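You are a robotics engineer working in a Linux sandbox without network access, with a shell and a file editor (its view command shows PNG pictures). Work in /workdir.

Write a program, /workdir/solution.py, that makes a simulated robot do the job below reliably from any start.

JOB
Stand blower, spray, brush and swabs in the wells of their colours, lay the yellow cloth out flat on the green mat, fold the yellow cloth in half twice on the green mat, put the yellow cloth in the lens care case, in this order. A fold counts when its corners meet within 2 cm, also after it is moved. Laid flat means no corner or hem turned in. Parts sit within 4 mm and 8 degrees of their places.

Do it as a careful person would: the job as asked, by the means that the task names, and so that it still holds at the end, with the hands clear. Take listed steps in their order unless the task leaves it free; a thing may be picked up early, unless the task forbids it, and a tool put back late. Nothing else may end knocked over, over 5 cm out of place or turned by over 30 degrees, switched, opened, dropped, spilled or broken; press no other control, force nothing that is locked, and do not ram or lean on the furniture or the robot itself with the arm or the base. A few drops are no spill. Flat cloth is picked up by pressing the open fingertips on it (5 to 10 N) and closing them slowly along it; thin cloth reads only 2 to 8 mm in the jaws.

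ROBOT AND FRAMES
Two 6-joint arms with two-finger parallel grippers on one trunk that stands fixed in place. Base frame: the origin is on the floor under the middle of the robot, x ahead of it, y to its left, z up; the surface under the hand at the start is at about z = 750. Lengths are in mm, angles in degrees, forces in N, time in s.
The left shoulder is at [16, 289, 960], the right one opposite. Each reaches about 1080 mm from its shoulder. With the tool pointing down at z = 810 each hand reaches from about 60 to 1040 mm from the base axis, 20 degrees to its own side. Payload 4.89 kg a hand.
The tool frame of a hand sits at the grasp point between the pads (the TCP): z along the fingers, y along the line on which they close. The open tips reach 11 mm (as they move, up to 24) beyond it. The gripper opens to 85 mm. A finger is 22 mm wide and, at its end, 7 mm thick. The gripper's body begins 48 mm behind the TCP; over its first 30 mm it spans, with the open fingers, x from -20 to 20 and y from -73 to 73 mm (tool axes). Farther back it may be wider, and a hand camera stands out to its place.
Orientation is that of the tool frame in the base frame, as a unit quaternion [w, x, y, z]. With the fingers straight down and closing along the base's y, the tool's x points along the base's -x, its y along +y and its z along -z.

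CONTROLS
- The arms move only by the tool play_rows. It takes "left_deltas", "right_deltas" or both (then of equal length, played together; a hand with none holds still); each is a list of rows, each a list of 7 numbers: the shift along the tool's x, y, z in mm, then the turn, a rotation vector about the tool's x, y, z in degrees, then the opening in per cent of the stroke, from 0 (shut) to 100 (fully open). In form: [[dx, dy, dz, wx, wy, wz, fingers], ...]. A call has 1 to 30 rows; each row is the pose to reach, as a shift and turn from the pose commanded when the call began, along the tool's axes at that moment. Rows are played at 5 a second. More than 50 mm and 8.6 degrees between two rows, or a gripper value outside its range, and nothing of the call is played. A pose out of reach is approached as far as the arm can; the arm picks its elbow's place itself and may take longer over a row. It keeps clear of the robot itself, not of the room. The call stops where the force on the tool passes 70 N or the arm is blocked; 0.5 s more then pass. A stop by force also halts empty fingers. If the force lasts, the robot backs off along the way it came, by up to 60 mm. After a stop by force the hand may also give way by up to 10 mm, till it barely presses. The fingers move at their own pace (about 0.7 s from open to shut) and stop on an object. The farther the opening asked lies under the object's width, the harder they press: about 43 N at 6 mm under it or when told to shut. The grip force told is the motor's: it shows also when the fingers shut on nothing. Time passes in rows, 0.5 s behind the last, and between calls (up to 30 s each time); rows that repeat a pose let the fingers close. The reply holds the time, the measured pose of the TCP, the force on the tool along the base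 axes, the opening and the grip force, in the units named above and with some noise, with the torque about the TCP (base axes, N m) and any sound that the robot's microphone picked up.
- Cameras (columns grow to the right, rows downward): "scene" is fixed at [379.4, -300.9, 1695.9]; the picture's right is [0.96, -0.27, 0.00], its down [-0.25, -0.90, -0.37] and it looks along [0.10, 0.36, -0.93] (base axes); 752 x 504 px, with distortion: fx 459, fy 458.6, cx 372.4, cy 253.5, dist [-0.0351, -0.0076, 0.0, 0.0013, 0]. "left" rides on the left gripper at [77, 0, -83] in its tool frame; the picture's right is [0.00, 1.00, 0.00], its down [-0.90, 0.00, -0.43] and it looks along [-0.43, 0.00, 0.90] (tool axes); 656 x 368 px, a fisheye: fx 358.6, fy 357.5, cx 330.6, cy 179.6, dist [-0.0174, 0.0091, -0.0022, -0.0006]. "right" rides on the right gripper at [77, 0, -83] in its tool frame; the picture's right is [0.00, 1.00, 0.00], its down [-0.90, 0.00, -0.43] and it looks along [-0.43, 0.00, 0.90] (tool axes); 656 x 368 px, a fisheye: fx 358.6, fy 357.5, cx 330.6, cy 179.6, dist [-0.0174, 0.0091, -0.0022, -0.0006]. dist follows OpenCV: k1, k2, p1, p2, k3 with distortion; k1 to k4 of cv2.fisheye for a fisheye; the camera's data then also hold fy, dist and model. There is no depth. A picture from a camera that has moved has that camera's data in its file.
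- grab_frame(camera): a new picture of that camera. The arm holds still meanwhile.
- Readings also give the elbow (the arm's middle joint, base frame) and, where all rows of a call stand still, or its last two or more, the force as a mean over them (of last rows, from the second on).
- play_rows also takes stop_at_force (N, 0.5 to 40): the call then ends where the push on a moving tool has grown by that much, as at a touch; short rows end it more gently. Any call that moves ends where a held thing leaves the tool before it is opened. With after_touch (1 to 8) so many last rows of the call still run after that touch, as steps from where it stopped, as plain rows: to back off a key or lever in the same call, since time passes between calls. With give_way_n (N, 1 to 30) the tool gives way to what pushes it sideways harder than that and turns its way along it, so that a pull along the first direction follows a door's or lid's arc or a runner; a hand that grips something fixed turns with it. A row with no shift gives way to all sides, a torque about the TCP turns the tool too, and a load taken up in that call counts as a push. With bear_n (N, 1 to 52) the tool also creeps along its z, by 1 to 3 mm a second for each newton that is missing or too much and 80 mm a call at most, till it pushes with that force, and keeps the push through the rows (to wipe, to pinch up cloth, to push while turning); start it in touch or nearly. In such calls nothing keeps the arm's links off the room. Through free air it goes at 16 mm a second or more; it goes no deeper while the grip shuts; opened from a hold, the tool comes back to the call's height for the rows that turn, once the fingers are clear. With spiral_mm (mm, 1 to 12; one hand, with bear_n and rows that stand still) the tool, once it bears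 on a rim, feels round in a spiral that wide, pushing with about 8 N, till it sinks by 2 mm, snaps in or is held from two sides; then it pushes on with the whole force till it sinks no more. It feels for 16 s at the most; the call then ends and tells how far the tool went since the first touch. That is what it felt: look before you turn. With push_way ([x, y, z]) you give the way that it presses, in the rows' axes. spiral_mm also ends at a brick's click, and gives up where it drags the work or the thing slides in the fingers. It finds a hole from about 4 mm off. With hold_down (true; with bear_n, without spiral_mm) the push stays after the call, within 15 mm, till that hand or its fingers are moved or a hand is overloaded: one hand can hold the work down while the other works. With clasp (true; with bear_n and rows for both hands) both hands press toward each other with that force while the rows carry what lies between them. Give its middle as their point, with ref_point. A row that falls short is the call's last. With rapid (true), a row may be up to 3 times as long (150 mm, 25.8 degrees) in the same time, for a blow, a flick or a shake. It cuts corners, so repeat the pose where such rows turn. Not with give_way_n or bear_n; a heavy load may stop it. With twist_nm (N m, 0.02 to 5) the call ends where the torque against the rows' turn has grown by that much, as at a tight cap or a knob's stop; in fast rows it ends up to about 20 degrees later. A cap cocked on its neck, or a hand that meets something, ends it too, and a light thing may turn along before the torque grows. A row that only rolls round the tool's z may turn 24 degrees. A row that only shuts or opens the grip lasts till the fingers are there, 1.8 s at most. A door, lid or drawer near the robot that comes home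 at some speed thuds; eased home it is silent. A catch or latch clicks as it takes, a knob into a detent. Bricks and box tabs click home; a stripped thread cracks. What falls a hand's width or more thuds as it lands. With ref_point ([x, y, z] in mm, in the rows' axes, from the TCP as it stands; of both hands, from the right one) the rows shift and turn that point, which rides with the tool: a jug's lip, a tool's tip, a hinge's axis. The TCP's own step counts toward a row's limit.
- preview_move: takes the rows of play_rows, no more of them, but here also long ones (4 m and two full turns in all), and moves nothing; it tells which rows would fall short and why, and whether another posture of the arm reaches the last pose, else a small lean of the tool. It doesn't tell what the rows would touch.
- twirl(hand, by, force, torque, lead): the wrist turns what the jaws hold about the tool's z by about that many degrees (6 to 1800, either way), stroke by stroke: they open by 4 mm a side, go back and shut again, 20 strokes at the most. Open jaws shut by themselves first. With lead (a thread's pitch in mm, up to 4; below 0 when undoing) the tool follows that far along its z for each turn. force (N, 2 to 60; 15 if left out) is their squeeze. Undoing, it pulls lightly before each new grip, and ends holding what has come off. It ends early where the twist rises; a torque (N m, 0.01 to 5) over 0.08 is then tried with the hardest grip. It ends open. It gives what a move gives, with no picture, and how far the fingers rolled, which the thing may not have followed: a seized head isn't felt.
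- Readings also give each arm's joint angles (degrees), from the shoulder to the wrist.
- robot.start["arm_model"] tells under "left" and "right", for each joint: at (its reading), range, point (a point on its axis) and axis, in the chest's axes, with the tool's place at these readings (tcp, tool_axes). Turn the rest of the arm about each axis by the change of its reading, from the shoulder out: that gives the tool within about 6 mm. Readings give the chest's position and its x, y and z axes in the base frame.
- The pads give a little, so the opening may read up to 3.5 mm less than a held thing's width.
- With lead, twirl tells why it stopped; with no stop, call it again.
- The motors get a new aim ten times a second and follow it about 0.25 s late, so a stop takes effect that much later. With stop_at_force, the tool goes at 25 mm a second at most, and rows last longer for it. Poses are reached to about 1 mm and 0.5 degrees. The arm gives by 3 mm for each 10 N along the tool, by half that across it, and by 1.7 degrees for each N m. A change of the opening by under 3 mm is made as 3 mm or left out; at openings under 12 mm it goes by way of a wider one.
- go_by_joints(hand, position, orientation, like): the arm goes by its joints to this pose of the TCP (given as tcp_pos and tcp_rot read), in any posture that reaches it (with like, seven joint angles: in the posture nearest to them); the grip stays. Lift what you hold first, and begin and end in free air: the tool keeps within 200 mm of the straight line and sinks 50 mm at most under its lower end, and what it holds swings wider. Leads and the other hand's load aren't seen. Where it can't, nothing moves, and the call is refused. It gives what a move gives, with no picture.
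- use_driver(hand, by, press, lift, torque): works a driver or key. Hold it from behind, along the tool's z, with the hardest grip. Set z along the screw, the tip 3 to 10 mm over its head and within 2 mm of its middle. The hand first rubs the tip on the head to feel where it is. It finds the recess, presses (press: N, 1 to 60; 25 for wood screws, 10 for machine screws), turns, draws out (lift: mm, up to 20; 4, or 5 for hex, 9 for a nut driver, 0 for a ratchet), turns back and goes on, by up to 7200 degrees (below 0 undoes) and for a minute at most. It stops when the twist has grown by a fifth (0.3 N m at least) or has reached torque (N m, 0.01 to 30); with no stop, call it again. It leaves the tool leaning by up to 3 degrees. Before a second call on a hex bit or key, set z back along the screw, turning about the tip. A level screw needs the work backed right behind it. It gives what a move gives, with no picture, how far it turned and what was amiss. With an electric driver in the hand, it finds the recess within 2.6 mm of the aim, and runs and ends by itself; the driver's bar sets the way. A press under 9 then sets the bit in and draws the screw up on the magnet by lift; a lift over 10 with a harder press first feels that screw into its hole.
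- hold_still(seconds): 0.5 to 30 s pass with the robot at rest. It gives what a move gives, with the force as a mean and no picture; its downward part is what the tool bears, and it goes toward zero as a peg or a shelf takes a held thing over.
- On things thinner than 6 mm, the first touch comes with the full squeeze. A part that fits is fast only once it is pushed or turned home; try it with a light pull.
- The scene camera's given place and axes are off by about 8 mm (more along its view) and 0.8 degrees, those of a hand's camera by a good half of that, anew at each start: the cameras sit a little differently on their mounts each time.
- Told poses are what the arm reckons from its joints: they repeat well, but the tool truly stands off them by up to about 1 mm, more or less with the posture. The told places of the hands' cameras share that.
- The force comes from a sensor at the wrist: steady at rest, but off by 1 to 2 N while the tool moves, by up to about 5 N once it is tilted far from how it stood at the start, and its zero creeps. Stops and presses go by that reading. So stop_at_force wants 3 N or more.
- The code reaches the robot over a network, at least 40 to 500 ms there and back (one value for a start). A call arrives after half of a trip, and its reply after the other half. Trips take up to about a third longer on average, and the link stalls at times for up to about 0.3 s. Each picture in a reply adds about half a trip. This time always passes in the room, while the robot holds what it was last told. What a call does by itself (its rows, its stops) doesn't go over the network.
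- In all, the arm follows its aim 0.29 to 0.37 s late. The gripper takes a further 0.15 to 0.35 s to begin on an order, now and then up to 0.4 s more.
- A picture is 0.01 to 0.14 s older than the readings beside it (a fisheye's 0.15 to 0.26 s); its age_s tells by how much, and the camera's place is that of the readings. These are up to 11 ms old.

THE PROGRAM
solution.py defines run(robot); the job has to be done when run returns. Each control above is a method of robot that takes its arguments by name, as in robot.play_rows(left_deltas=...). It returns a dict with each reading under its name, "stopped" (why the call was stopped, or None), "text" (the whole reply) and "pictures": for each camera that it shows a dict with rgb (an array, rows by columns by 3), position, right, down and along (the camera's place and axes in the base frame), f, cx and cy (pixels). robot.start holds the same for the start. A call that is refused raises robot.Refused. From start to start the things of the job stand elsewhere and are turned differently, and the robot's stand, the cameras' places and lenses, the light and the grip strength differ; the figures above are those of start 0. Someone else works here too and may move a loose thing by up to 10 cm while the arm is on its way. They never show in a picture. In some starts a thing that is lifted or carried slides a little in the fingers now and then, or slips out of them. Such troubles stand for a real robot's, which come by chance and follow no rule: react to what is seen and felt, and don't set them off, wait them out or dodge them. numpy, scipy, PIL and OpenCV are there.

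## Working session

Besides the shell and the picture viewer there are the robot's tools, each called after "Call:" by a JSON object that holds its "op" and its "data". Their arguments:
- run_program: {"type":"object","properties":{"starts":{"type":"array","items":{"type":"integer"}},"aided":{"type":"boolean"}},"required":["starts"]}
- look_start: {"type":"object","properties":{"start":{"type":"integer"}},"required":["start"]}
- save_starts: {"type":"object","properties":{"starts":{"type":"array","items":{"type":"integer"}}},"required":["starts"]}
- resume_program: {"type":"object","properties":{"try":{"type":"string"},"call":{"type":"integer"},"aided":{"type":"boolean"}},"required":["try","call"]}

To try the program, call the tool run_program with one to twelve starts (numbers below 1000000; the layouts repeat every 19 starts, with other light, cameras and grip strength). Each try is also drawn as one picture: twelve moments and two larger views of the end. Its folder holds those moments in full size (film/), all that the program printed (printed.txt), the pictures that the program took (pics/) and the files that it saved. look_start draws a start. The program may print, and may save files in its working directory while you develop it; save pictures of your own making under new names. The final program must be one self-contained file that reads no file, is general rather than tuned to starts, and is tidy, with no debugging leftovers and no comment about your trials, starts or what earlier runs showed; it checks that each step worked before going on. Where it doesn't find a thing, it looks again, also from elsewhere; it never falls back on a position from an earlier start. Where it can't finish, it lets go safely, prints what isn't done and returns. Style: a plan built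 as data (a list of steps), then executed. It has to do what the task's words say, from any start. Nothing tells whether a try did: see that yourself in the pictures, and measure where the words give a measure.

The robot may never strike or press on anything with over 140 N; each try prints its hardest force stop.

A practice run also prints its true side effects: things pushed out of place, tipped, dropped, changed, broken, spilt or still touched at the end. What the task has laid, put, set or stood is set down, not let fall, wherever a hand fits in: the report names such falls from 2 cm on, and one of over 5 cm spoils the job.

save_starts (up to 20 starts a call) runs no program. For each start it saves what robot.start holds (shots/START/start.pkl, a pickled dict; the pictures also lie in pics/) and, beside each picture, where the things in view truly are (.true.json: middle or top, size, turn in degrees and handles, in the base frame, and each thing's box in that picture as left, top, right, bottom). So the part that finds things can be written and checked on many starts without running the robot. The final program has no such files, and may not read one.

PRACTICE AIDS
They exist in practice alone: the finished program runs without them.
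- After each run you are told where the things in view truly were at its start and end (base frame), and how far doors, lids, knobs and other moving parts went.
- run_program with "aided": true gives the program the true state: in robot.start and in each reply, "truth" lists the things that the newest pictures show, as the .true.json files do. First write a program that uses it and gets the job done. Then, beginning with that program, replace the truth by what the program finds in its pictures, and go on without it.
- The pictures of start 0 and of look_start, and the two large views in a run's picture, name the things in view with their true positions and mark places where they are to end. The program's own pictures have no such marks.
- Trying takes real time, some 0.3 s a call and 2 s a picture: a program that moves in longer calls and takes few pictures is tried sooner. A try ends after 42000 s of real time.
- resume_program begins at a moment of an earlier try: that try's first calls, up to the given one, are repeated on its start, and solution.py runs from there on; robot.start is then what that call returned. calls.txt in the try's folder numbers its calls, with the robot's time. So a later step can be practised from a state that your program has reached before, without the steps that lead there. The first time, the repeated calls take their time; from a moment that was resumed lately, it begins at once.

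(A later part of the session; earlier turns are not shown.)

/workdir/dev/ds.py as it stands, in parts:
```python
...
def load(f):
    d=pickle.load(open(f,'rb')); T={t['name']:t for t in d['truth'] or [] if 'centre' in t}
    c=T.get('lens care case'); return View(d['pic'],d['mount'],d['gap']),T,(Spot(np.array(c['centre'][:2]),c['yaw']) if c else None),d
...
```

```bash
cd /workdir; sed -n 305,348p dev/src/50_cloth.py; cat dev/src/30_motion.py dev/src/90_main.py
```

```text
def is_spread(cloth):
    tips = np.array([c.tip for c in cloth.corners if abs(c.angle - 90) < 28]).reshape(-1, 2)
    return len(tips) >= 3 and cloth.size.min() > 205 and cloth.size.max() < 270 and cloth.area > 0.8 * CLOTH_SIDE ** 2


def is_open(cloth):
    return is_spread(cloth) and cloth.area > 0.92 * CLOTH_SIDE ** 2


def is_square(cloth, tip, allowance=0):
    corner = corner_near(cloth, tip, 22)
    return corner is not None and abs(corner.angle - 90) < 13 + allowance


def can_smooth(bench, cloth):
    """Whether the cloth lies square and open, with a sound hem and room to draw it on the side away from its ridge."""
    lead = -bench.ridge
    return (is_open(cloth) and abs(cloth.angle - bench.mat.angle) < 25
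            and all(is_square(cloth, box_corner(cloth, lead, side), 4) for side in (-1, 1))
            and norm(corner_of(cloth, lead, 1) - corner_of(cloth, lead, -1)) > CLOTH_SIDE - 12
            and (turned(cloth.outline - bench.mat.middle, -bench.mat.angle)[:, 0] * lead).max() < 131)


def is_on_mat(bench, cloth):
    return box_distance(cloth.outline, bench.mat.middle, MAT_SIZE, bench.mat.angle).max() < 2


def lay_flat(bench):
    near = bench.cloth.middle if bench.cloth else bench.heap.mean(axis=0) if len(bench.heap) else search_cloth(bench)
    tried, stale, widest, draws, dabs = [], 0, 0.0, 0, 1
    for attempt in range(FLAT_ROUNDS):
        cloth = see_cloth(bench, near)
        to_smooth = draws > 0 and can_smooth(bench, cloth)
        curled = curled_corners(cloth) if dabs else []
        if is_flat(cloth, 0 if to_smooth or curled else np.clip(1.5 * (attempt - 4), 0, 9)) and is_on_mat(bench, cloth):
            return
        stale, widest = (0, cloth.area) if cloth.area > 1.04 * widest else (stale + 1, widest)
        near = cloth_home(bench)
        own = [corner for xy in bench.own_corners if (corner := corner_near(cloth, xy, 50))]
        cloth = cloth._replace(corners=own or cloth.corners)
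        try:
            if in_case(bench, cloth.middle):
                near = hang_out(bench, cloth, attempt)


# ---------------------------------------------------------------- the robot

OPEN = 85.0
POINTING_DOWN = Rot.from_matrix(np.diag([-1.0, 1.0, -1.0]))
CAMERA_BACK, CAMERA_UP = 77.0, 83.0
OUTWARD = {'left': 1.0, 'right': -1.0}

# yaw: heading from the camera to the fingers, which close across it; lean: where the fingertips point.
Pose = namedtuple('Pose', 'pos yaw gap lean', defaults=[(0.0, 0.0)])


class Slipped(Exception):
    """What a hand held has left it."""


class Blocked(Exception):
    """A move ended against something."""


def rotation(pose):
    tilt = Rot.from_rotvec([pose.lean[1], -pose.lean[0], 0], degrees=True)
    return tilt * Rot.from_euler('z', pose.yaw, degrees=True) * POINTING_DOWN


def pose_at(pos, turn, like):
    """A place and a rotation as a pose, with the gap of another and the yaw that is nearest to its own."""
    axis = turn.apply([0, 0, 1])
    lean = axis[:2] / max(norm(axis[:2]), 1e-9) * np.degrees(np.arccos(np.clip(-axis[2], -1, 1)))
    yaw = -np.degrees((rotation(Pose(None, 0.0, 0.0, lean)).inv() * turn).as_rotvec()[2])
    return Pose(pos, wrap(yaw, like.yaw), like.gap, lean)


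def between(a, b, share):
    return Pose(*(np.asarray(p, float) + (np.asarray(q, float) - p) * share for p, q in zip(a, b)))


def tip_reach(gap):
    """How far the fingertips stand out beyond the grasp point."""
    return 24 - 13 * (gap / OPEN) ** 2.5


def other(hand):
    return HANDS[1 - HANDS.index(hand)]


class Rig:
    """The two arms and three cameras, moved by poses in the base frame."""

    def __init__(self, robot):
        self.robot = robot
        self.readings = dict(robot.start)
        self.mounts = {}
        chest = np.array(robot.start['chest position'])
        self.shoulder = {hand: chest + robot.start['arm_model'][hand]['point'][0] for hand in HANDS}
        self.aim = {hand: Pose(None, 0.0, min(self.width(hand), OPEN)) for hand in HANDS}
        for hand in HANDS:
            self.sync(hand)

    def pos(self, hand):
        return np.array(self.readings[hand + '_tcp_pos'], float)

    def force(self, hand):
        return np.array(self.readings[hand + '_contact_force'], float)

    def width(self, hand):
        return self.readings[hand + '_width']

    def sync(self, hand, pressing=0.0):
        """Takes the measured pose as the commanded one; a pressing arm has given way."""
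        w, x, y, z = self.readings[hand + '_tcp_rot']
        turn = Rot.from_quat([x, y, z, w])
        self.aim[hand] = pose_at(self.pos(hand) + turn.apply([0, 0, 0.3 * pressing]), turn, self.aim[hand])

    def bearing(self, hand, xy):
        """The heading of the arm when its hand is over a place."""
        way = np.asarray(xy)[:2] - self.shoulder[hand][:2]
        return heading(way) + OUTWARD[hand] * np.degrees(np.arcsin(min(133 / norm(way), 1)))

    def reaches(self, hand, pose, margin=12.0):
        axis = rotation(pose).apply([0, 0, 1])
        wrist = np.asarray(pose.pos) - 242 * axis
        bearing = self.bearing(hand, wrist)
        normal = at(unit(bearing + 90), 0)
        link = np.cross(axis, normal)
        knuckle = wrist - 100 * link / norm(link) - self.shoulder[hand]
        span = norm(knuckle - normal * (knuckle @ normal))
        return 150 < span < 817 - margin and abs(pose.yaw - bearing) < 165

    def yaws(self, hand, xy, yaw, period=180.0):
        """The equivalent yaws that the wrist can take over a place, the nearest to its present one first."""
        choices = wrap(yaw, 0, period) + period * np.arange(-4, 5)
        return sorted(choices[np.abs(choices - self.bearing(hand, xy)) < 160], key=lambda y: abs(y - self.aim[hand].yaw))

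    def move(self, paths, step=45.0, hold=0, **options):
        """Moves hands together through equally many poses each; True if a touch that was asked for ended it."""
        rows = {hand: [self.aim[hand]] for hand in paths}
        for leg in zip(*paths.values()):
            starts = [rows[hand][-1] for hand in paths]
            count = max(max(norm(np.asarray(b.pos) - a.pos) / step,
                            (abs(b.yaw - a.yaw) + norm(np.asarray(b.lean) - a.lean)) / 8.0, 1)
                        for a, b in zip(starts, leg))
            count = int(np.ceil(count))
            for hand, a, b in zip(paths, starts, leg):
                rows[hand] += [between(a, b, k / count) for k in range(1, count + 1)]
        rows = {hand: poses[1:] + poses[-1:] * hold for hand, poses in rows.items()}
        for _ in range(12):
            left = len(next(iter(rows.values())))
            if not left:
                return False
            size = int(np.ceil(left / np.ceil(left / 30)))
            played = self.play({hand: poses[:size] for hand, poses in rows.items()}, options)
            if played is None:
                return True
            rows = {hand: poses[played:] for hand, poses in rows.items()}
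        raise Blocked('the move does not come to its end')

    def deltas(self, rows):
        """Poses for each hand as the robot takes them."""
        deltas = {}
        for hand, poses in rows.items():
            start, back = self.aim[hand].pos, rotation(self.aim[hand]).inv()
            deltas[hand + '_deltas'] = [
                [*back.apply(pose.pos - start).tolist(), *(back * rotation(pose)).as_rotvec(degrees=True).tolist(),
                 float(np.clip(pose.gap / OPEN * 100, 0, 100))] for pose in poses]
        return deltas

    def play(self, rows, options):
        """Plays one call and tells how many of its rows are done; None after a touch that was asked for."""
        reply = self.robot.play_rows(**self.deltas(rows), **options)
        self.readings.update(reply)
        stopped = reply['stopped']
        for hand, poses in rows.items():
            self.aim[hand] = poses[-1]
            if stopped or 'bear_n' in options or norm(self.pos(hand) - poses[-1].pos) > 8:
                self.sync(hand, 0.0 if stopped else options.get('bear_n', 0.0))
        note('move', stopped, options, *[(hand, self.pos(hand), self.force(hand), self.width(hand)) for hand in rows])
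        if not stopped:
            return len(poses)
        if 'left the tool' in stopped:
            if all(self.pinches(hand) for hand in rows):    # only a fold of cloth has settled in the jaws
                return int(re.search(r'row (\d+)', stopped)[1]) - 1
            raise Slipped(stopped)
        if 'stop_at_force' in options or 'spiral_mm' in options:
            return None
        raise Blocked(stopped)

    def pinches(self, hand):
        """Whether jaws that are told to shut have something thin between them."""
        return self.aim[hand].gap < 7 and self.width(hand) > 0.3

    def go(self, hand, *poses, **options):
        return self.move({hand: poses}, **options)

    def changed(self, hand, rise=0.0, **parts):
        """The hand's commanded pose with some parts changed."""
        pose = self.aim[hand]._replace(**parts)
        return pose._replace(pos=pose.pos + np.array([0, 0, rise]))

    def over(self, hand, pose, height):
        """Up to a height, across at that height and down to a pose."""
        now = self.aim[hand]
        top = max(height, pose.pos[2])
        return [now._replace(pos=at(now.pos, max(now.pos[2], height))), pose._replace(pos=at(pose.pos, top)), pose]

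    def settle(self, *hands):
        self.move({hand: [self.aim[hand]] for hand in hands}, hold=1)

    def picture(self, camera):
        return self.robot.grab_frame(camera=camera)['pictures'][camera]

    def view(self, camera):
        """A new picture; a hand that takes one is at rest in free air, so its pose is read anew."""
        if camera in HANDS:
            self.sync(camera)
        return View(self.picture(camera), self.mounts.get(camera), self.width(camera) if camera in HANDS else OPEN)


def camera_over(xy, height, yaw, back=0.0):
    """The pose that has the hand's camera at a height, `back` short of a place."""
    return Pose(at(np.asarray(xy) + unit(yaw) * (CAMERA_BACK - back), height - CAMERA_UP), yaw, OPEN)


# ---------------------------------------------------------------- the plan

# again: the step to go back to when this one finds the cloth out of shape.
Step = namedtuple('Step', 'name action again', defaults=[None])
MAKE_ROOM = 'make room on the mat'
PLAN = [
    Step('look over the table', survey),
    *[Step(f'stand the {item.name} in its well', functools.partial(stand_item, item=item)) for item in ITEMS],
    Step(MAKE_ROOM, make_room),
    Step('check the items before the cloth', check_items),
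    Step('lay the cloth out flat', lay_flat, MAKE_ROOM),
    Step('fold the cloth in half', fold_once, MAKE_ROOM),
    Step('fold the cloth in half again', fold_again, MAKE_ROOM),
    Step('put the cloth in the case', pack, MAKE_ROOM),
    Step('put the case back in its place', case_back),
    Step('check the items', check_items),
    Step('check the cloth', check_packed, MAKE_ROOM),
]
SETBACKS = 4


def execute(bench, plan):
    """Does the steps in their order and tells the names of those that are not done."""
    names = [step.name for step in plan]
    index, setbacks = 0, 0
    while index < len(plan):
        step = plan[index]
        try:
            step.action(bench)
            note('DONE', step.name); save_state(bench, str(index))
            index += 1
        except (Spoiled, Slipped, Blocked) as mishap:
            note('SETBACK', step.name, repr(mishap), traceback.format_exc()[-400:])
            if not isinstance(mishap, Spoiled):
                give_up_hold(bench)
            setbacks += 1
            if setbacks > SETBACKS:
                break
            index = names.index(step.again or step.name)
        except (Trouble, bench.rig.robot.Refused) as trouble:
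            print(f'Cannot {step.name}: {trouble}')
            break
    return names[index:]


def run(robot):
    bench = Bench(robot)
    undone = execute(bench, PLAN)
    with contextlib.suppress(Trouble, Slipped, Blocked, robot.Refused):
        if undone:
            give_up_hold(bench)
            case_back(bench)
        bench.park(*HANDS)
    print('Not done: ' + '; '.join(undone) if undone else 'The job is done.')
```

```bash
cd /workdir; cat dev/devhooks.py; cat dev/mk.sh; cat dev/cz.py; cat dev/mont.py; ls runs | tail -14
```

```text
# ---- dev hooks
import os, pickle, time, traceback
np.set_printoptions(precision=2, suppress=True, linewidth=250, legacy='1.25')
T0 = time.time()
DEV = {'calls': 0, 't': 0, 'log': None, 'truth': None}
def note(*a):
    if DEV['log']: print(f"[{DEV['calls']} {DEV['t']:.1f}|{time.time()-T0:.0f}]", *[round(float(x), 2) if isinstance(x, (float, np.floating)) else x for x in a], file=DEV['log'], flush=True)
class Spy:
    def __init__(s, r): s.r = r; s.start = r.start; s.Refused = r.Refused; DEV['log'] = open('log.txt', 'w'); DEV['truth'] = r.start.get('truth')
    def __getattr__(s, n):
        def f(**k):
            rep = getattr(s.r, n)(**k); DEV['calls'] += 1; DEV['t'] = rep.get('time_s', DEV['t'])
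            if 'truth' in rep: DEV['truth'] = rep['truth']
            return rep
        return f
_view = Rig.view
def _spyview(s, camera):
    v = _view(s, camera); note('view', camera)
    pickle.dump({'pic': dict(v.picture), 'mount': s.mounts.get(camera), 'gap': s.width(camera) if camera in HANDS else 85., 'aim': {h: tuple(s.aim[h]) for h in HANDS}, 'truth': DEV['truth']}, open(f"v{DEV['calls']:03d}_{camera}.pkl", 'wb'))
    return v
Rig.view = _spyview
def truth(name, top=False):
    for t in DEV['truth'] or []:
        if t['name'] == name and ('top' in t) == top: return t
def ct(tag=''):
    t = truth('yellow cloth')
    if t is None: return None
    oc = np.array(t['own_corners']); note('TRUE', tag, oc.astype(int).tolist(), 'open', t['lies_open'], 'top', t['top_z'], 'sides', norm(oc - np.roll(oc, -1, 0)).round().tolist()); return oc
def save_state(b, tag):
    d = {k: v for k, v in b.__dict__.items() if k != 'rig'}
    d = {k: (('Spot', tuple(v)) if isinstance(v, Spot) else ('Cloth', tuple(v._replace(corners=[tuple(c) for c in v.corners]))) if isinstance(v, Cloth) else [i.name for i in v] if k == 'stood' else v) for k, v in d.items()}
    pickle.dump({'bench': d, 'mounts': b.rig.mounts, 'aim': {h: tuple(b.rig.aim[h]) for h in HANDS}, 'shoulder': b.rig.shoulder, 'readings': {k: v for k, v in b.rig.readings.items() if k != 'pictures'}}, open(f"state_{tag}.pkl", 'wb')); note('STATE', tag)
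def load_state(robot, path):
    d = pickle.load(open(path, 'rb')); r = robot.start
    robot.start = {**d['readings'], **r}
    b = Bench(robot)
    for k, v in d['bench'].items():
        setattr(b, k, Spot(*v[1]) if isinstance(v, tuple) and str(v[0]) == 'Spot' else Cloth(*v[1])._replace(corners=[Corner(*c) for c in v[1][1]]) if isinstance(v, tuple) and str(v[0]) == 'Cloth' else [i for i in ITEMS if i.name in v] if k == 'stood' else v)
    b.rig.mounts = d['mounts']; b.rig.aim = {h: Pose(*d['aim'][h]) for h in HANDS}
    return b
START = int(os.getcwd().split('start')[-1].split('_')[0]) if 'start' in os.getcwd() else -1
def note_cloth(c):
    oc = ct('seen')
    note('outline', 'area', c.area / CLOTH_SIDE**2, c.middle, c.size, c.angle, [(k.tip.astype(int).tolist(), int(k.angle), round(float(k.rise), 1), -1 if oc is None else int(norm(oc[:, :2] - k.tip).min())) for k in c.corners])
def spy(rig, h):
    aim = rig.aim[h]; rig.view(h); rig.aim[h] = aim
V = dict(tol1=[13, 14], tol2=22, roll=0, flip=3, peer=False)
def peek(b, tag):
    b.rig.view('scene'); return ct(tag)
def gaps(oc):
    if oc is None: return None
    return [int(round(norm(oc[i] - oc[j]))) for i, j in itertools.combinations(range(4), 2)]
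def inspect(b, spots, tag, level=MAT_Z):
    """spots: hand -> (xy, yaw)"""
    rig = b.rig
    for h in HANDS:
        if h not in spots: b.park(h)
    for back, height in ((110, 150), (45, 170)):
        rig.move({h: rig.over(h, camera_over(xy, level + height, yaw, back), 850) for h, (xy, yaw) in spots.items()}, hold=2)
        for h in spots: rig.view(h); note('INSPECT', tag, h, xy_list(spots[h][0]))
def xy_list(p): return [round(float(x), 1) for x in p]

def peer(b, level=MAT_Z):
    if not V['peer']: return
    rig = b.rig; xy = b.own_corners[0]; b.park('left')
    for yaw in (0, 90):
        pose = camera_over(xy, level + 135, yaw, 125)
        if rig.reaches('right', pose): rig.go('right', *rig.over('right', pose, 830), hold=2); rig.view('right'); note('PEER', xy_list(xy), yaw)
#!/bin/bash
cd /workdir/dev; cat src/*.py devhooks.py > lib.py
if [ $# -gt 0 ]; then cat lib.py "$@" > ../solution.py; fi
# cz.py COLS HALF STEP run:start:from:to | files : contrast-stretched top views with true corners (z in label)
import sys; sys.path.insert(0,'/workdir/dev')
from cm import *
def tile2(f,half,step):
    d=pickle.load(open(f,'rb')); v=View(d['pic'],d['mount'],d['gap'])
    t=[x for x in (d['truth'] or []) if x['name']=='yellow cloth']
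    p=Plan(v,[600,0],500,754,4.0); c=p.xy[largest_patch(is_colour(p.rgb,'yellow'))].mean(0)
    p=Plan(v,c,half,754,step); y=is_colour(p.rgb,'yellow'); g=p.rgb[...,1].astype(float); m=np.median(g[y]); s=np.clip(150+(g/m-1)*420,0,255)
    im=np.where(y[...,None],np.dstack([s,s,s*0.6]),p.rgb*0.45).astype(np.uint8)
    im=np.ascontiguousarray(im[::-1,::-1]); n=len(im)-1
    px=lambda q:(int(n-(q[1]-p.origin[1])/step),int(n-(q[0]-p.origin[0])/step))
    if t:
        for k,q in enumerate(t[0]['own_corners']):
            q2=v.on_level(v.project(np.array([q],float)),754)[0]
            cv2.circle(im,px(q2),2,(255,0,0),-1); cv2.putText(im,f'{q[2]-753:.0f}',(px(q2)[0]+3,px(q2)[1]-3),0,0.4,(0,255,255),1)
    cv2.putText(im,f.split('/')[-2][4:]+' '+f.split('/')[-1][:4]+(' %.2f top %d'%(t[0]['lies_open'],t[0]['top_z']-753) if t else ''),(4,12),0,0.42,(255,255,255),1)
    return im
if __name__=='__main__':
    cols,half,step=int(sys.argv[1]),float(sys.argv[2]),float(sys.argv[3]); fs=[]
    for a in sys.argv[4:]:
        if ':' in a:
            r,s,*k=a.split(':'); f=seen_files(r,s); fs+=f[int(k[0]):(int(k[1]) if len(k)>1 and k[1] else None)] if k else f
        else: fs.append(a)
    sheet([tile2(f,half,step) for f in fs],cols)
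import sys,glob,cv2,numpy as np,pickle,os
def rd(f):
    if f.endswith('.pkl'): return pickle.load(open(f,'rb'))['pic']['rgb'][:,:,::-1].copy()
    return cv2.imread(f)
def mont(files,out='/tmp/m.jpg',cols=3,w=656):
    ims=[]
    for f in files:
        im=rd(f) if isinstance(f,str) else f
        im=cv2.resize(im,(w,int(im.shape[0]*w/im.shape[1])),interpolation=cv2.INTER_AREA if w<im.shape[1] else cv2.INTER_CUBIC)
        if isinstance(f,str): cv2.putText(im,os.path.basename(f)[:-4],(4,16),0,.55,(255,255,255),2)
        ims.append(im)
    rows=[]
    for i in range(0,len(ims),cols):
        r=ims[i:i+cols];h=max(a.shape[0] for a in r);R=np.zeros((h,w*cols,3),np.uint8)
        for j,a in enumerate(r):R[:a.shape[0],j*w:(j+1)*w]=a
        rows.append(R)
    cv2.imwrite(out,np.vstack(rows),[1,90])
if __name__=='__main__':
    mont(sys.argv[3:],cols=int(sys.argv[1]),w=int(sys.argv[2]))
039_start16
040_start35
041_start171
041_start172
041_start173
041_start175
041_start176
041_start178
041_start179
041_start181
041_start183
041_start184
041_start186
041_start188
```

```bash
cd /workdir/runs; for s in 172 173 178 181 184; do echo "== $s"; grep -n -A200 'ENDS' 041_start$s/log.txt | grep -v ' move ' | grep -E 'ENDS|view|TRUE (rucked|bared|pressed|hem|tent|lifted|taut|scooped)|HEM|SIDES|PINCH|SCOOP|CREASE|GAPS' | cut -c1-210 | head -22; done
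```

```text
== 172
166:[121 267.3|1769] ENDS [590.28  38.71] [491.7 -31. ] {'kind': 'B', 'stroke': 12, 'contact': 4, 'lean': 25, 'order': 'both'}
168-[123 273.5|1785] view left
170-[124 273.5|1787] view right
175-[128 281.8|1824] view right
176-[129 281.8|1827] view left
177-[129 281.8|1827] TRUE rucked [[561, -131, 758], [562, -129, 757], [421, 72, 754], [426, 67, 756]] open 0.51 top 766.0 sides [2.0, 246.0, 7.0, 240.0]
180-[132 287.1|1842] view right
181-[132 287.1|1842] HEM [1.92 1.85 1.78 4.97 4.95 4.99]
182-[132 287.1|1842] TRUE bared [[561, -131, 758], [562, -129, 757], [421, 72, 754], [426, 67, 756]] open 0.51 top 765.0 sides [2.0, 246.0, 7.0, 240.0]
185-[135 291.2|1866] view right
186-[135 291.2|1866] TRUE pressed [[561, -131, 758], [562, -129, 757], [421, 72, 754], [426, 67, 755]] open 0.52 top 768.0 sides [2.0, 246.0, 7.0, 240.0]
189-[137 299.8|1965] PINCH [3.1, 0.0] [3.1, 0.0]
191-[139 300.9|1976] view left
192-[140 300.9|1979] view right
193-[140 300.9|1979] TRUE hem pinched [[547, -116, 753], [568, -124, 755], [429, 69, 756], [435, 46, 753]] open 0.46 top 781.0 sides [23.0, 238.0, 24.0, 197.0]
194-[140 300.9|1979] SIDES False [ 23.  24. 197. 238.] [3.1, 0.0]
199-[145 311.3|2028] view left
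200-[146 311.3|2030] view right
204-[146 311.3|2030] GAPS put back [13, 229, 213, 238, 222, 17] [128.49 239.98]
210-[152 328.5|2118] view left
211-[153 328.5|2119] view right
215-[153 328.5|2120] GAPS ironed [7, 242, 232, 246, 236, 11] [129.49 247.41]
== 173
206:[152 389.6|2625] ENDS [640.47  87.24] [538.41  16.8 ] {'kind': 'B', 'stroke': 12, 'contact': 4, 'lean': 25, 'order': 'both'}
208-[154 397.6|2646] view left
210-[155 397.6|2649] view right
215-[159 408.0|2710] view right
216-[160 408.0|2717] view left
217-[160 408.0|2717] TRUE rucked [[474, 121, 759], [607, -76, 758], [611, -79, 759], [471, 123, 753]] open 0.51 top 766.0 sides [238.0, 5.0, 246.0, 7.0]
220-[163 414.8|2743] view right
221-[163 414.8|2743] HEM [0.42 0.19 0.22 0.48 0.63 0.56]
222-[163 414.8|2743] TRUE bared [[474, 121, 757], [608, -78, 759], [611, -79, 759], [471, 123, 753]] open 0.52 top 761.0 sides [240.0, 3.0, 246.0, 5.0]
225-[166 420.0|2769] view right
226-[166 420.0|2769] TRUE pressed [[474, 121, 758], [608, -78, 759], [611, -79, 759], [471, 123, 753]] open 0.52 top 761.0 sides [240.0, 3.0, 246.0, 6.0]
229-[168 430.4|2891] PINCH [2.0, 3.6] [2.0, 3.2]
231-[170 431.8|2910] view left
232-[171 431.8|2916] view right
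233-[171 431.8|2916] TRUE hem pinched [[486, 107, 759], [597, -64, 757], [602, -68, 758], [480, 106, 753]] open 0.45 top 787.0 sides [204.0, 6.0, 213.0, 9.0]
234-[171 431.8|2916] SIDES True [  6.   9. 204. 213.] [2.0, 3.2]
236-[173 434.9|2941] view right
237-[173 434.9|2941] TRUE lifted [[500, 86, 757], [582, -43, 757], [587, -47, 758], [494, 87, 753]] open 0.35 top 837.0 sides [153.0, 6.0, 163.0, 7.0]
241-[176 438.7|2979] view left
242-[177 438.7|2986] view right
243-[177 438.7|2986] TRUE taut [[501, 84, 757], [575, -39, 757], [580, -44, 758], [495, 85, 753]] open 0.33 top 838.0 sides [144.0, 7.0, 155.0, 7.0]
246-[178 443.9|3037] GAPS hanging [21, 21, 14, 6, 13, 10] [2.0, 3.2]
== 178
275:[195 421.9|2644] ENDS [592.41  39.66] [490.77 -30.74] {'kind': 'B', 'stroke': 9, 'contact': 3, 'lean': 25, 'order': 'both'}
277-[197 428.8|2663] view left
279-[198 428.8|2665] view right
284-[202 437.3|2717] view right
285-[203 437.3|2719] view left
286-[203 437.3|2719] TRUE rucked [[424, 74, 755], [562, -128, 755], [561, -128, 753], [423, 76, 753]] open 0.53 top 763.0 sides [245.0, 2.0, 246.0, 3.0]
289-[206 442.8|2739] view right
290-[206 442.8|2739] HEM [-0.89 -0.7  -0.64 -0.47 -0.56 -0.5 ]
291-[206 442.8|2739] TRUE bared [[424, 75, 755], [564, -129, 755], [561, -128, 754], [423, 77, 753]] open 0.53 top 762.0 sides [247.0, 3.0, 247.0, 3.0]
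294-[209 447.5|2764] view right
295-[209 447.5|2764] TRUE pressed [[424, 74, 755], [562, -128, 755], [561, -128, 753], [423, 77, 753]] open 0.53 top 762.0 sides [245.0, 2.0, 247.0, 4.0]
298-[211 456.4|2888] PINCH [3.3, 2.3] [2.6, 2.3]
300-[213 457.5|2902] view left
301-[214 457.5|2905] view right
302-[214 457.5|2905] TRUE hem pinched [[446, 69, 756], [556, -113, 756], [561, -121, 755], [443, 80, 753]] open 0.45 top 783.0 sides [213.0, 9.0, 233.0, 12.0]
303-[214 457.5|2905] SIDES True [  9.  12. 213. 233.] [2.6, 2.3]
308-[219 469.4|2965] view left
309-[220 469.4|2967] view right
313-[220 469.4|2967] GAPS put back [218, 227, 7, 9, 224, 233] [131.35 231.68]
319-[226 486.2|3044] view left
320-[227 486.2|3046] view right
324-[227 486.2|3046] GAPS ironed [243, 244, 5, 1, 247, 247] [128.99 246.2 ]
== 181
140:[98 226.1|1508] ENDS [690.94  40.21] [588.76 -31.65] {'kind': 'B', 'stroke': 12, 'contact': 4, 'lean': 32, 'order': 'both'}
142-[100 233.3|1527] view left
144-[101 233.3|1529] view right
149-[105 242.1|1562] view right
150-[106 242.1|1565] view left
151-[106 242.1|1565] TRUE rucked [[661, -130, 758], [661, -128, 756], [519, 73, 754], [523, 68, 755]] open 0.52 top 764.0 sides [3.0, 246.0, 6.0, 241.0]
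154-[109 247.9|1585] view right
155-[109 247.9|1585] HEM [-0.22 -0.3  -0.21  0.9   1.57  1.49]
156-[109 247.9|1585] TRUE bared [[661, -130, 758], [661, -128, 757], [519, 73, 754], [524, 68, 755]] open 0.53 top 762.0 sides [2.0, 246.0, 7.0, 241.0]
159-[112 252.1|1618] view right
160-[112 252.1|1618] TRUE pressed [[661, -130, 758], [661, -128, 757], [519, 73, 754], [524, 68, 755]] open 0.52 top 761.0 sides [2.0, 246.0, 7.0, 241.0]
163-[114 257.5|1673] PINCH [2.9, 2.2] [2.5, 2.2]
165-[116 258.6|1684] view left
166-[117 258.6|1687] view right
167-[117 258.6|1687] TRUE hem pinched [[653, -114, 756], [671, -121, 757], [531, 76, 761], [538, 58, 757]] open 0.47 top 789.0 sides [19.0, 242.0, 20.0, 207.0]
168-[117 258.6|1687] SIDES True [ 19.  20. 207. 242.] [2.5, 2.2]
173-[122 269.5|1748] view left
174-[123 269.5|1750] view right
178-[123 269.5|1750] GAPS put back [21, 226, 218, 244, 236, 8] [131.82 242.91]
184-[129 286.5|1828] view left
185-[130 286.5|1830] view right
189-[130 286.5|1830] GAPS ironed [9, 239, 239, 243, 244, 2] [130.83 243.95]
== 184
180:[134 317.9|2067] ENDS [689.24  86.65] [589.19  17.74] {'kind': 'B', 'stroke': 15, 'contact': 4, 'lean': 32, 'order': 'both'}
182-[136 325.5|2085] view left
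184-[137 325.5|2087] view right
189-[141 335.2|2144] view right
190-[142 335.2|2148] view left
191-[142 335.2|2148] TRUE rucked [[521, 123, 753], [525, 116, 755], [664, -79, 754], [660, -80, 753]] open 0.52 top 766.0 sides [8.0, 239.0, 4.0, 246.0]
194-[145 341.8|2172] view right
195-[145 341.8|2172] HEM [1.42 0.91 0.68 0.17 0.07 0.13]
196-[145 341.8|2172] TRUE bared [[521, 123, 753], [525, 117, 755], [665, -79, 754], [660, -80, 753]] open 0.52 top 762.0 sides [7.0, 241.0, 5.0, 246.0]
199-[148 346.6|2196] view right
200-[148 346.6|2196] TRUE pressed [[521, 123, 754], [525, 118, 755], [665, -79, 754], [660, -80, 753]] open 0.52 top 763.0 sides [6.0, 242.0, 5.0, 246.0]
203-[150 356.2|2320] PINCH [3.1, 3.6] [3.1, 3.1]
205-[152 357.4|2344] view left
206-[153 357.4|2351] view right
207-[153 357.4|2351] TRUE hem pinched [[528, 102, 753], [533, 98, 755], [654, -67, 754], [648, -68, 753]] open 0.45 top 791.0 sides [7.0, 205.0, 6.0, 208.0]
208-[153 357.4|2351] SIDES True [  6.   7. 205. 208.] [3.1, 3.1]
210-[155 360.1|2388] view right
211-[155 360.1|2388] TRUE lifted [[541, 89, 753], [546, 85, 755], [640, -45, 754], [636, -46, 753]] open 0.36 top 836.0 sides [7.0, 160.0, 4.0, 165.0]
215-[158 363.8|2441] view left
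216-[159 363.8|2447] view right
217-[159 363.8|2447] TRUE taut [[542, 88, 753], [546, 84, 755], [639, -47, 753], [633, -44, 753]] open 0.35 top 836.0 sides [6.0, 161.0, 7.0, 160.0]
220-[160 368.5|2497] GAPS hanging [17, 27, 15, 32, 20, 18] [3.1, 3.1]
```

```bash
cd /workdir/runs; f=""; for t in "172 128 132 135 140" "173 159 163 166 171" "178 202 206 209 214" "181 105 109 112 117" "184 141 145 148 153"; do set -- $t; s=$1; shift; for c in "$@"; do f="$f 041_start$s/v${c}_right.pkl"; done; done; python3 - $f <<'E'
import sys,pickle,cv2,numpy as np
ims=[]
for f in sys.argv[1:]:
    im=pickle.load(open(f,'rb'))['pic']['rgb'][:,:,::-1]
    im=im[150:368,180:480].astype(float)
    g=im[...,1]; 
    im=cv2.resize(im,None,fx=1.6,fy=1.6,interpolation=cv2.INTER_CUBIC)
    im=np.clip(im,0,255).astype(np.uint8)
    cv2.putText(im,f[9:],(4,16),0,.5,(255,255,255),2); ims.append(im)
cv2.imwrite('/tmp/m.jpg',np.vstack([np.hstack(ims[i:i+4]) for i in range(0,len(ims),4)]),[1,90])
E
```

```text
(no output)
```

View /tmp/m.jpg

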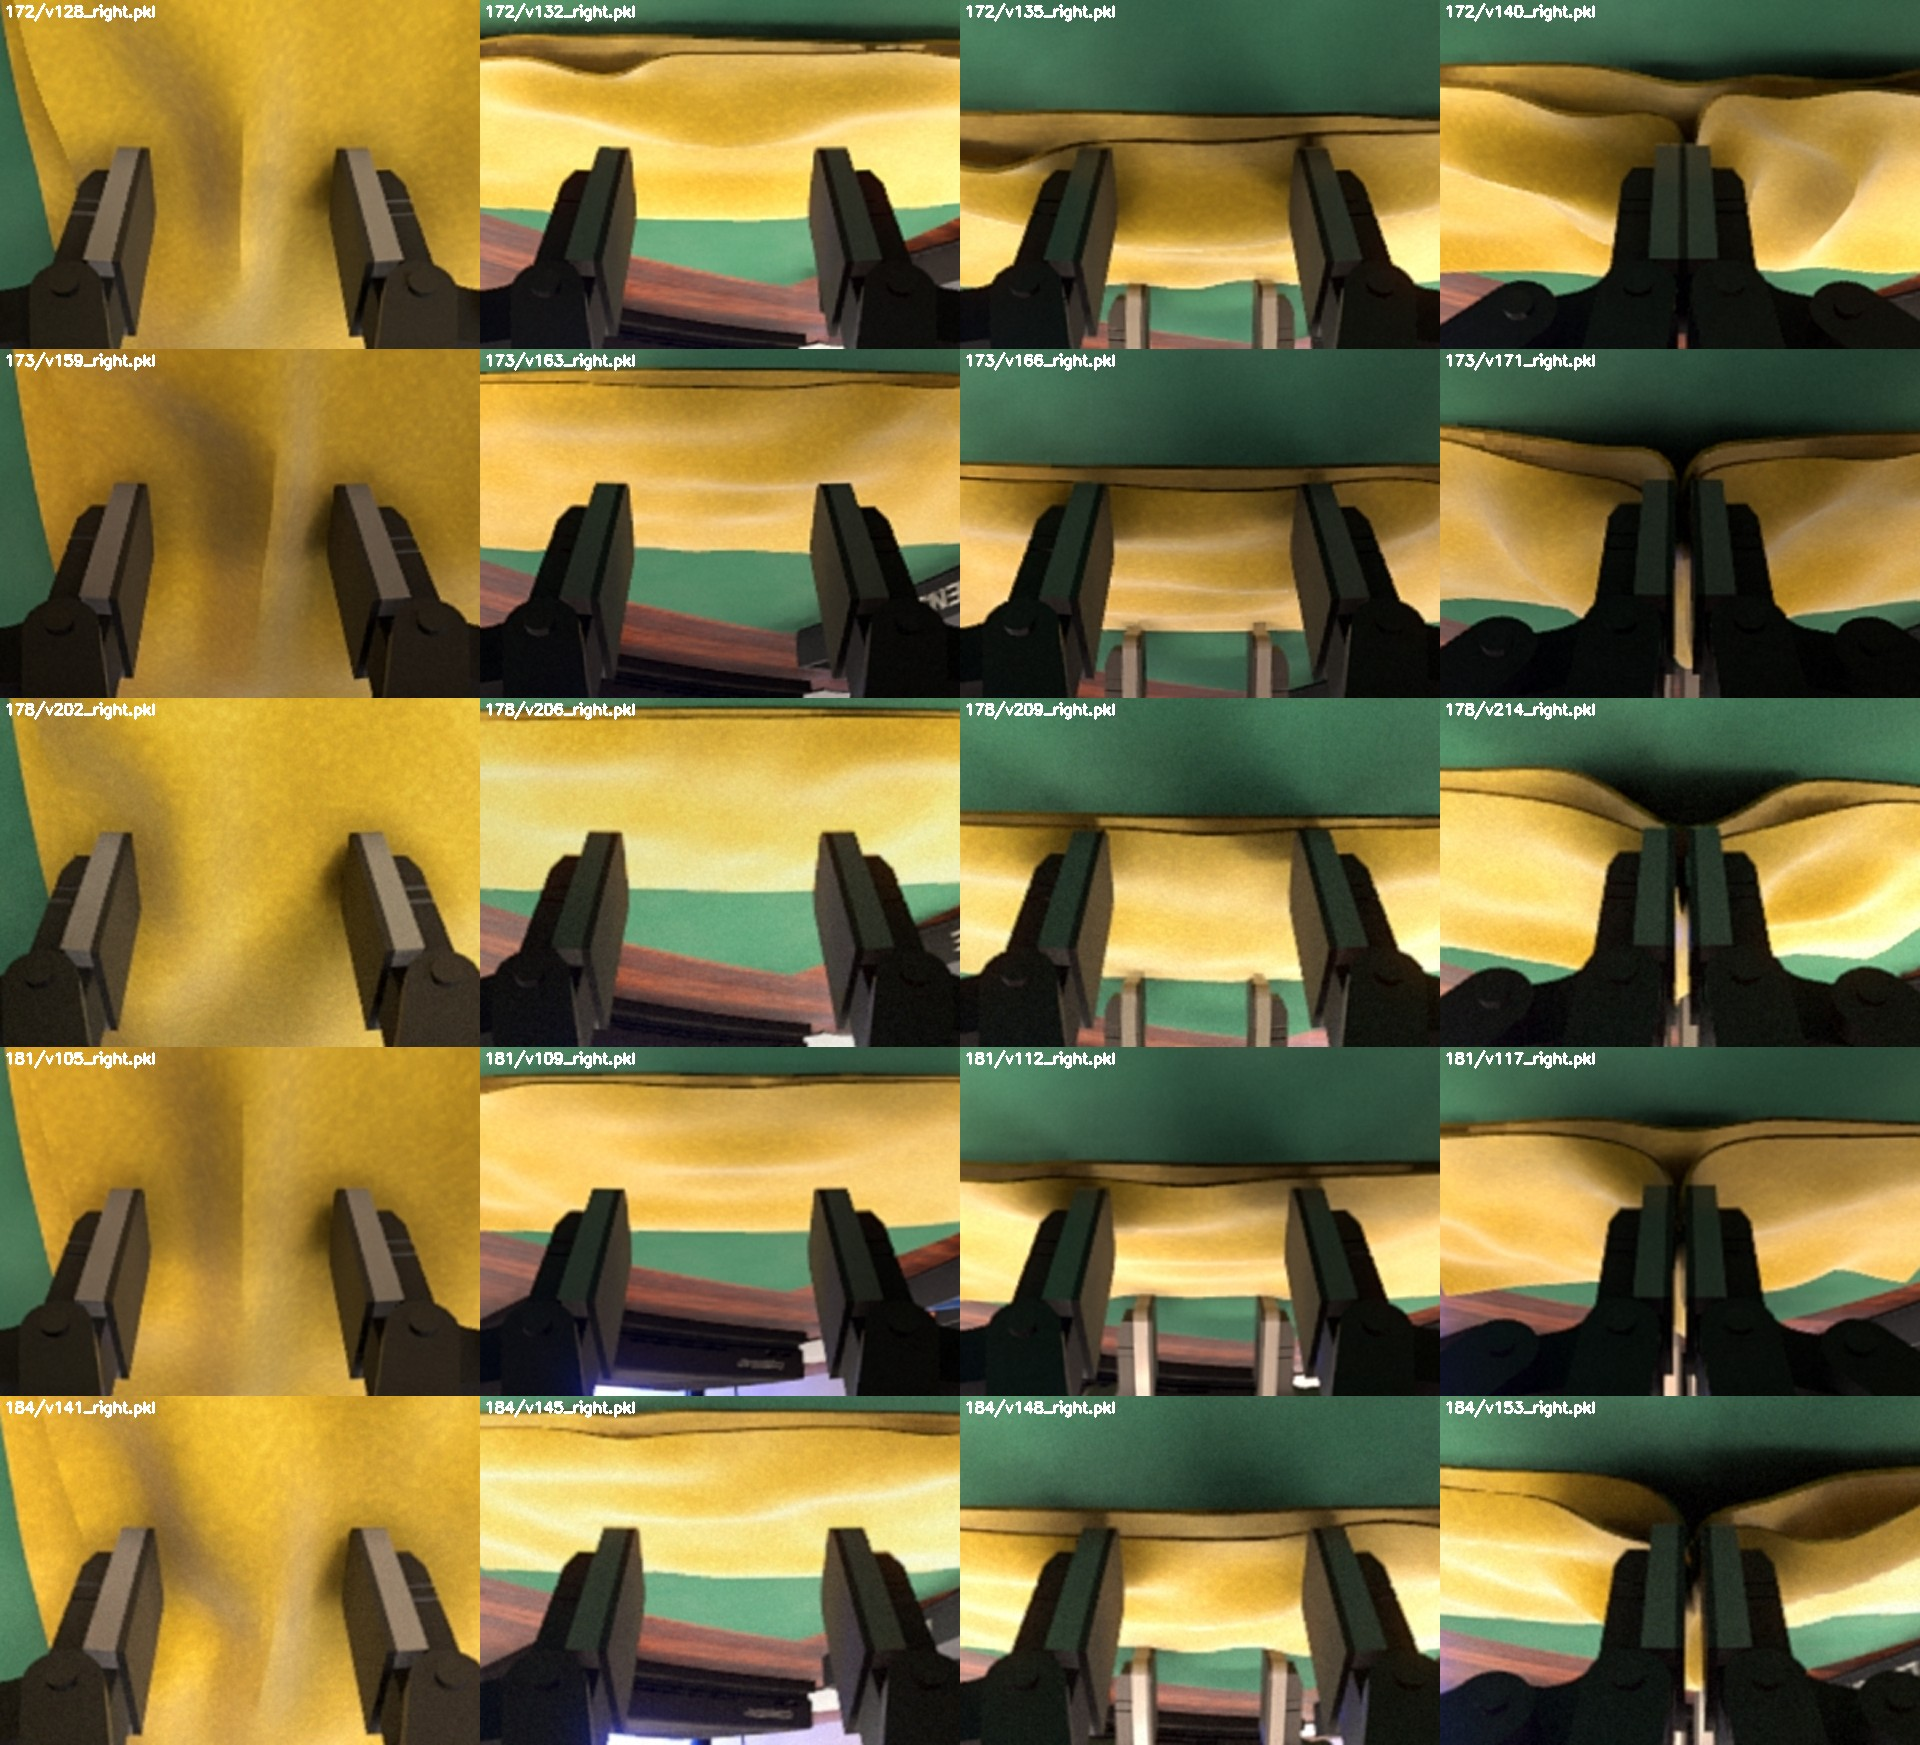

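```bash
cd /workdir; cd runs; for s in 172 178 181; do echo "== $s"; awk '/ENDS/{n++} n>=2' 041_start$s/log.txt | grep -v ' move ' | grep -E 'ENDS|view|TRUE (rucked|bared|pressed|hem|tent)|HEM|SIDES|PINCH' | cut -c1-170 | head -17; done
```

```text
== 172
[153 328.5|2120] ENDS [591.44  37.66] [491.18 -32.65] {'kind': 'A', 'lean': 25}
[155 335.3|2140] view left
[156 335.3|2142] view right
[160 348.2|2273] PINCH [3.1] [2.9]
[162 350.1|2297] view right
[162 350.1|2297] TRUE tent [[571, -117, 754], [576, -116, 753], [435, 77, 753], [437, 66, 754]] open 0.4 top 827.0 sides [5.0, 239.0, 11.0, 227.0]
[165 356.1|2374] PINCH [4.0] [4.0]
[167 357.2|2393] view left
[168 357.2|2396] view right
[168 357.2|2396] TRUE hem pinched [[558, -110, 753], [567, -109, 753], [439, 64, 753], [442, 54, 754]] open 0.37 top 828.0 sides [9.0, 215.0, 10.0, 201.0]
[168 357.2|2396] SIDES True [  9.  10. 201. 215.] [2.9, 4.0]
[170 359.1|2423] view right
[173 362.3|2467] view left
[174 362.3|2469] view right
[178 374.1|2623] view right
[183 382.9|2680] view left
[184 382.9|2681] view right
== 178
[227 486.2|3046] ENDS [595.89  36.86] [492.35 -26.18] {'kind': 'B', 'stroke': 14, 'contact': 4, 'lean': 25, 'order': 'both'}
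[229 493.3|3060] view left
[230 493.3|3062] view right
[234 501.8|3105] view right
[235 501.8|3107] view left
[235 501.8|3107] TRUE rucked [[438, 80, 753], [562, -123, 755], [564, -126, 754], [438, 87, 753]] open 0.49 top 768.0 sides [238.0, 4.0, 247.0, 7.0]
[238 507.2|3123] view right
[238 507.2|3123] HEM [-1.8  -1.69 -1.51 -1.07 -1.22 -1.37]
[238 507.2|3123] TRUE bared [[438, 82, 753], [565, -125, 755], [564, -126, 754], [438, 87, 753]] open 0.49 top 767.0 sides [243.0, 2.0, 247.0, 5.0]
[241 511.4|3142] view right
[241 511.4|3142] TRUE pressed [[438, 82, 753], [565, -125, 755], [564, -126, 754], [438, 87, 753]] open 0.49 top 767.0 sides [243.0, 2.0, 247.0, 5.0]
[243 520.7|3259] PINCH [4.3, 2.6] [3.3, 2.6]
[245 521.8|3274] view left
[246 521.8|3277] view right
[246 521.8|3277] TRUE hem pinched [[437, 63, 755], [551, -114, 755], [551, -116, 754], [437, 68, 753]] open 0.46 top 788.0 sides [211.0, 2.0, 216.0, 5.0]
[246 521.8|3277] SIDES True [  2.   5. 211. 216.] [3.3, 2.6]
[248 523.7|3305] view right
== 181
[130 286.5|1830] ENDS [691.94  38.36] [588.38 -29.19] {'kind': 'F', 'lean': 25, 'contact': -4}
[132 292.9|1844] view left
[133 292.9|1846] view right
[137 305.9|1934] PINCH [3.2] [3.2]
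[140 309.5|1971] view right
[140 309.5|1971] HEM [6.77 6.75 6.86 6.05 6.43 6.67]
[140 309.5|1971] TRUE tent [[670, -116, 754], [677, -116, 753], [536, 77, 753], [541, 77, 755]] open 0.39 top 828.0 sides [7.0, 239.0, 5.0, 232.0]
[143 313.5|2014] view right
[143 313.5|2014] TRUE pressed [[670, -116, 754], [677, -116, 753], [537, 77, 753], [542, 77, 755]] open 0.38 top 828.0 sides [7.0, 238.0, 5.0, 232.0]
[145 318.3|2067] PINCH [3.2] [3.2]
[147 319.4|2084] view left
[148 319.4|2088] view right
[148 319.4|2088] TRUE hem pinched [[655, -107, 753], [665, -107, 753], [539, 68, 753], [544, 66, 755]] open 0.35 top 828.0 sides [10.0, 216.0, 6.0, 206.0]
[148 319.4|2088] SIDES True [  6.  10. 206. 216.] [3.2, 3.2]
[150 321.4|2120] view right
[153 325.7|2181] view left
[154 325.7|2184] view right
```

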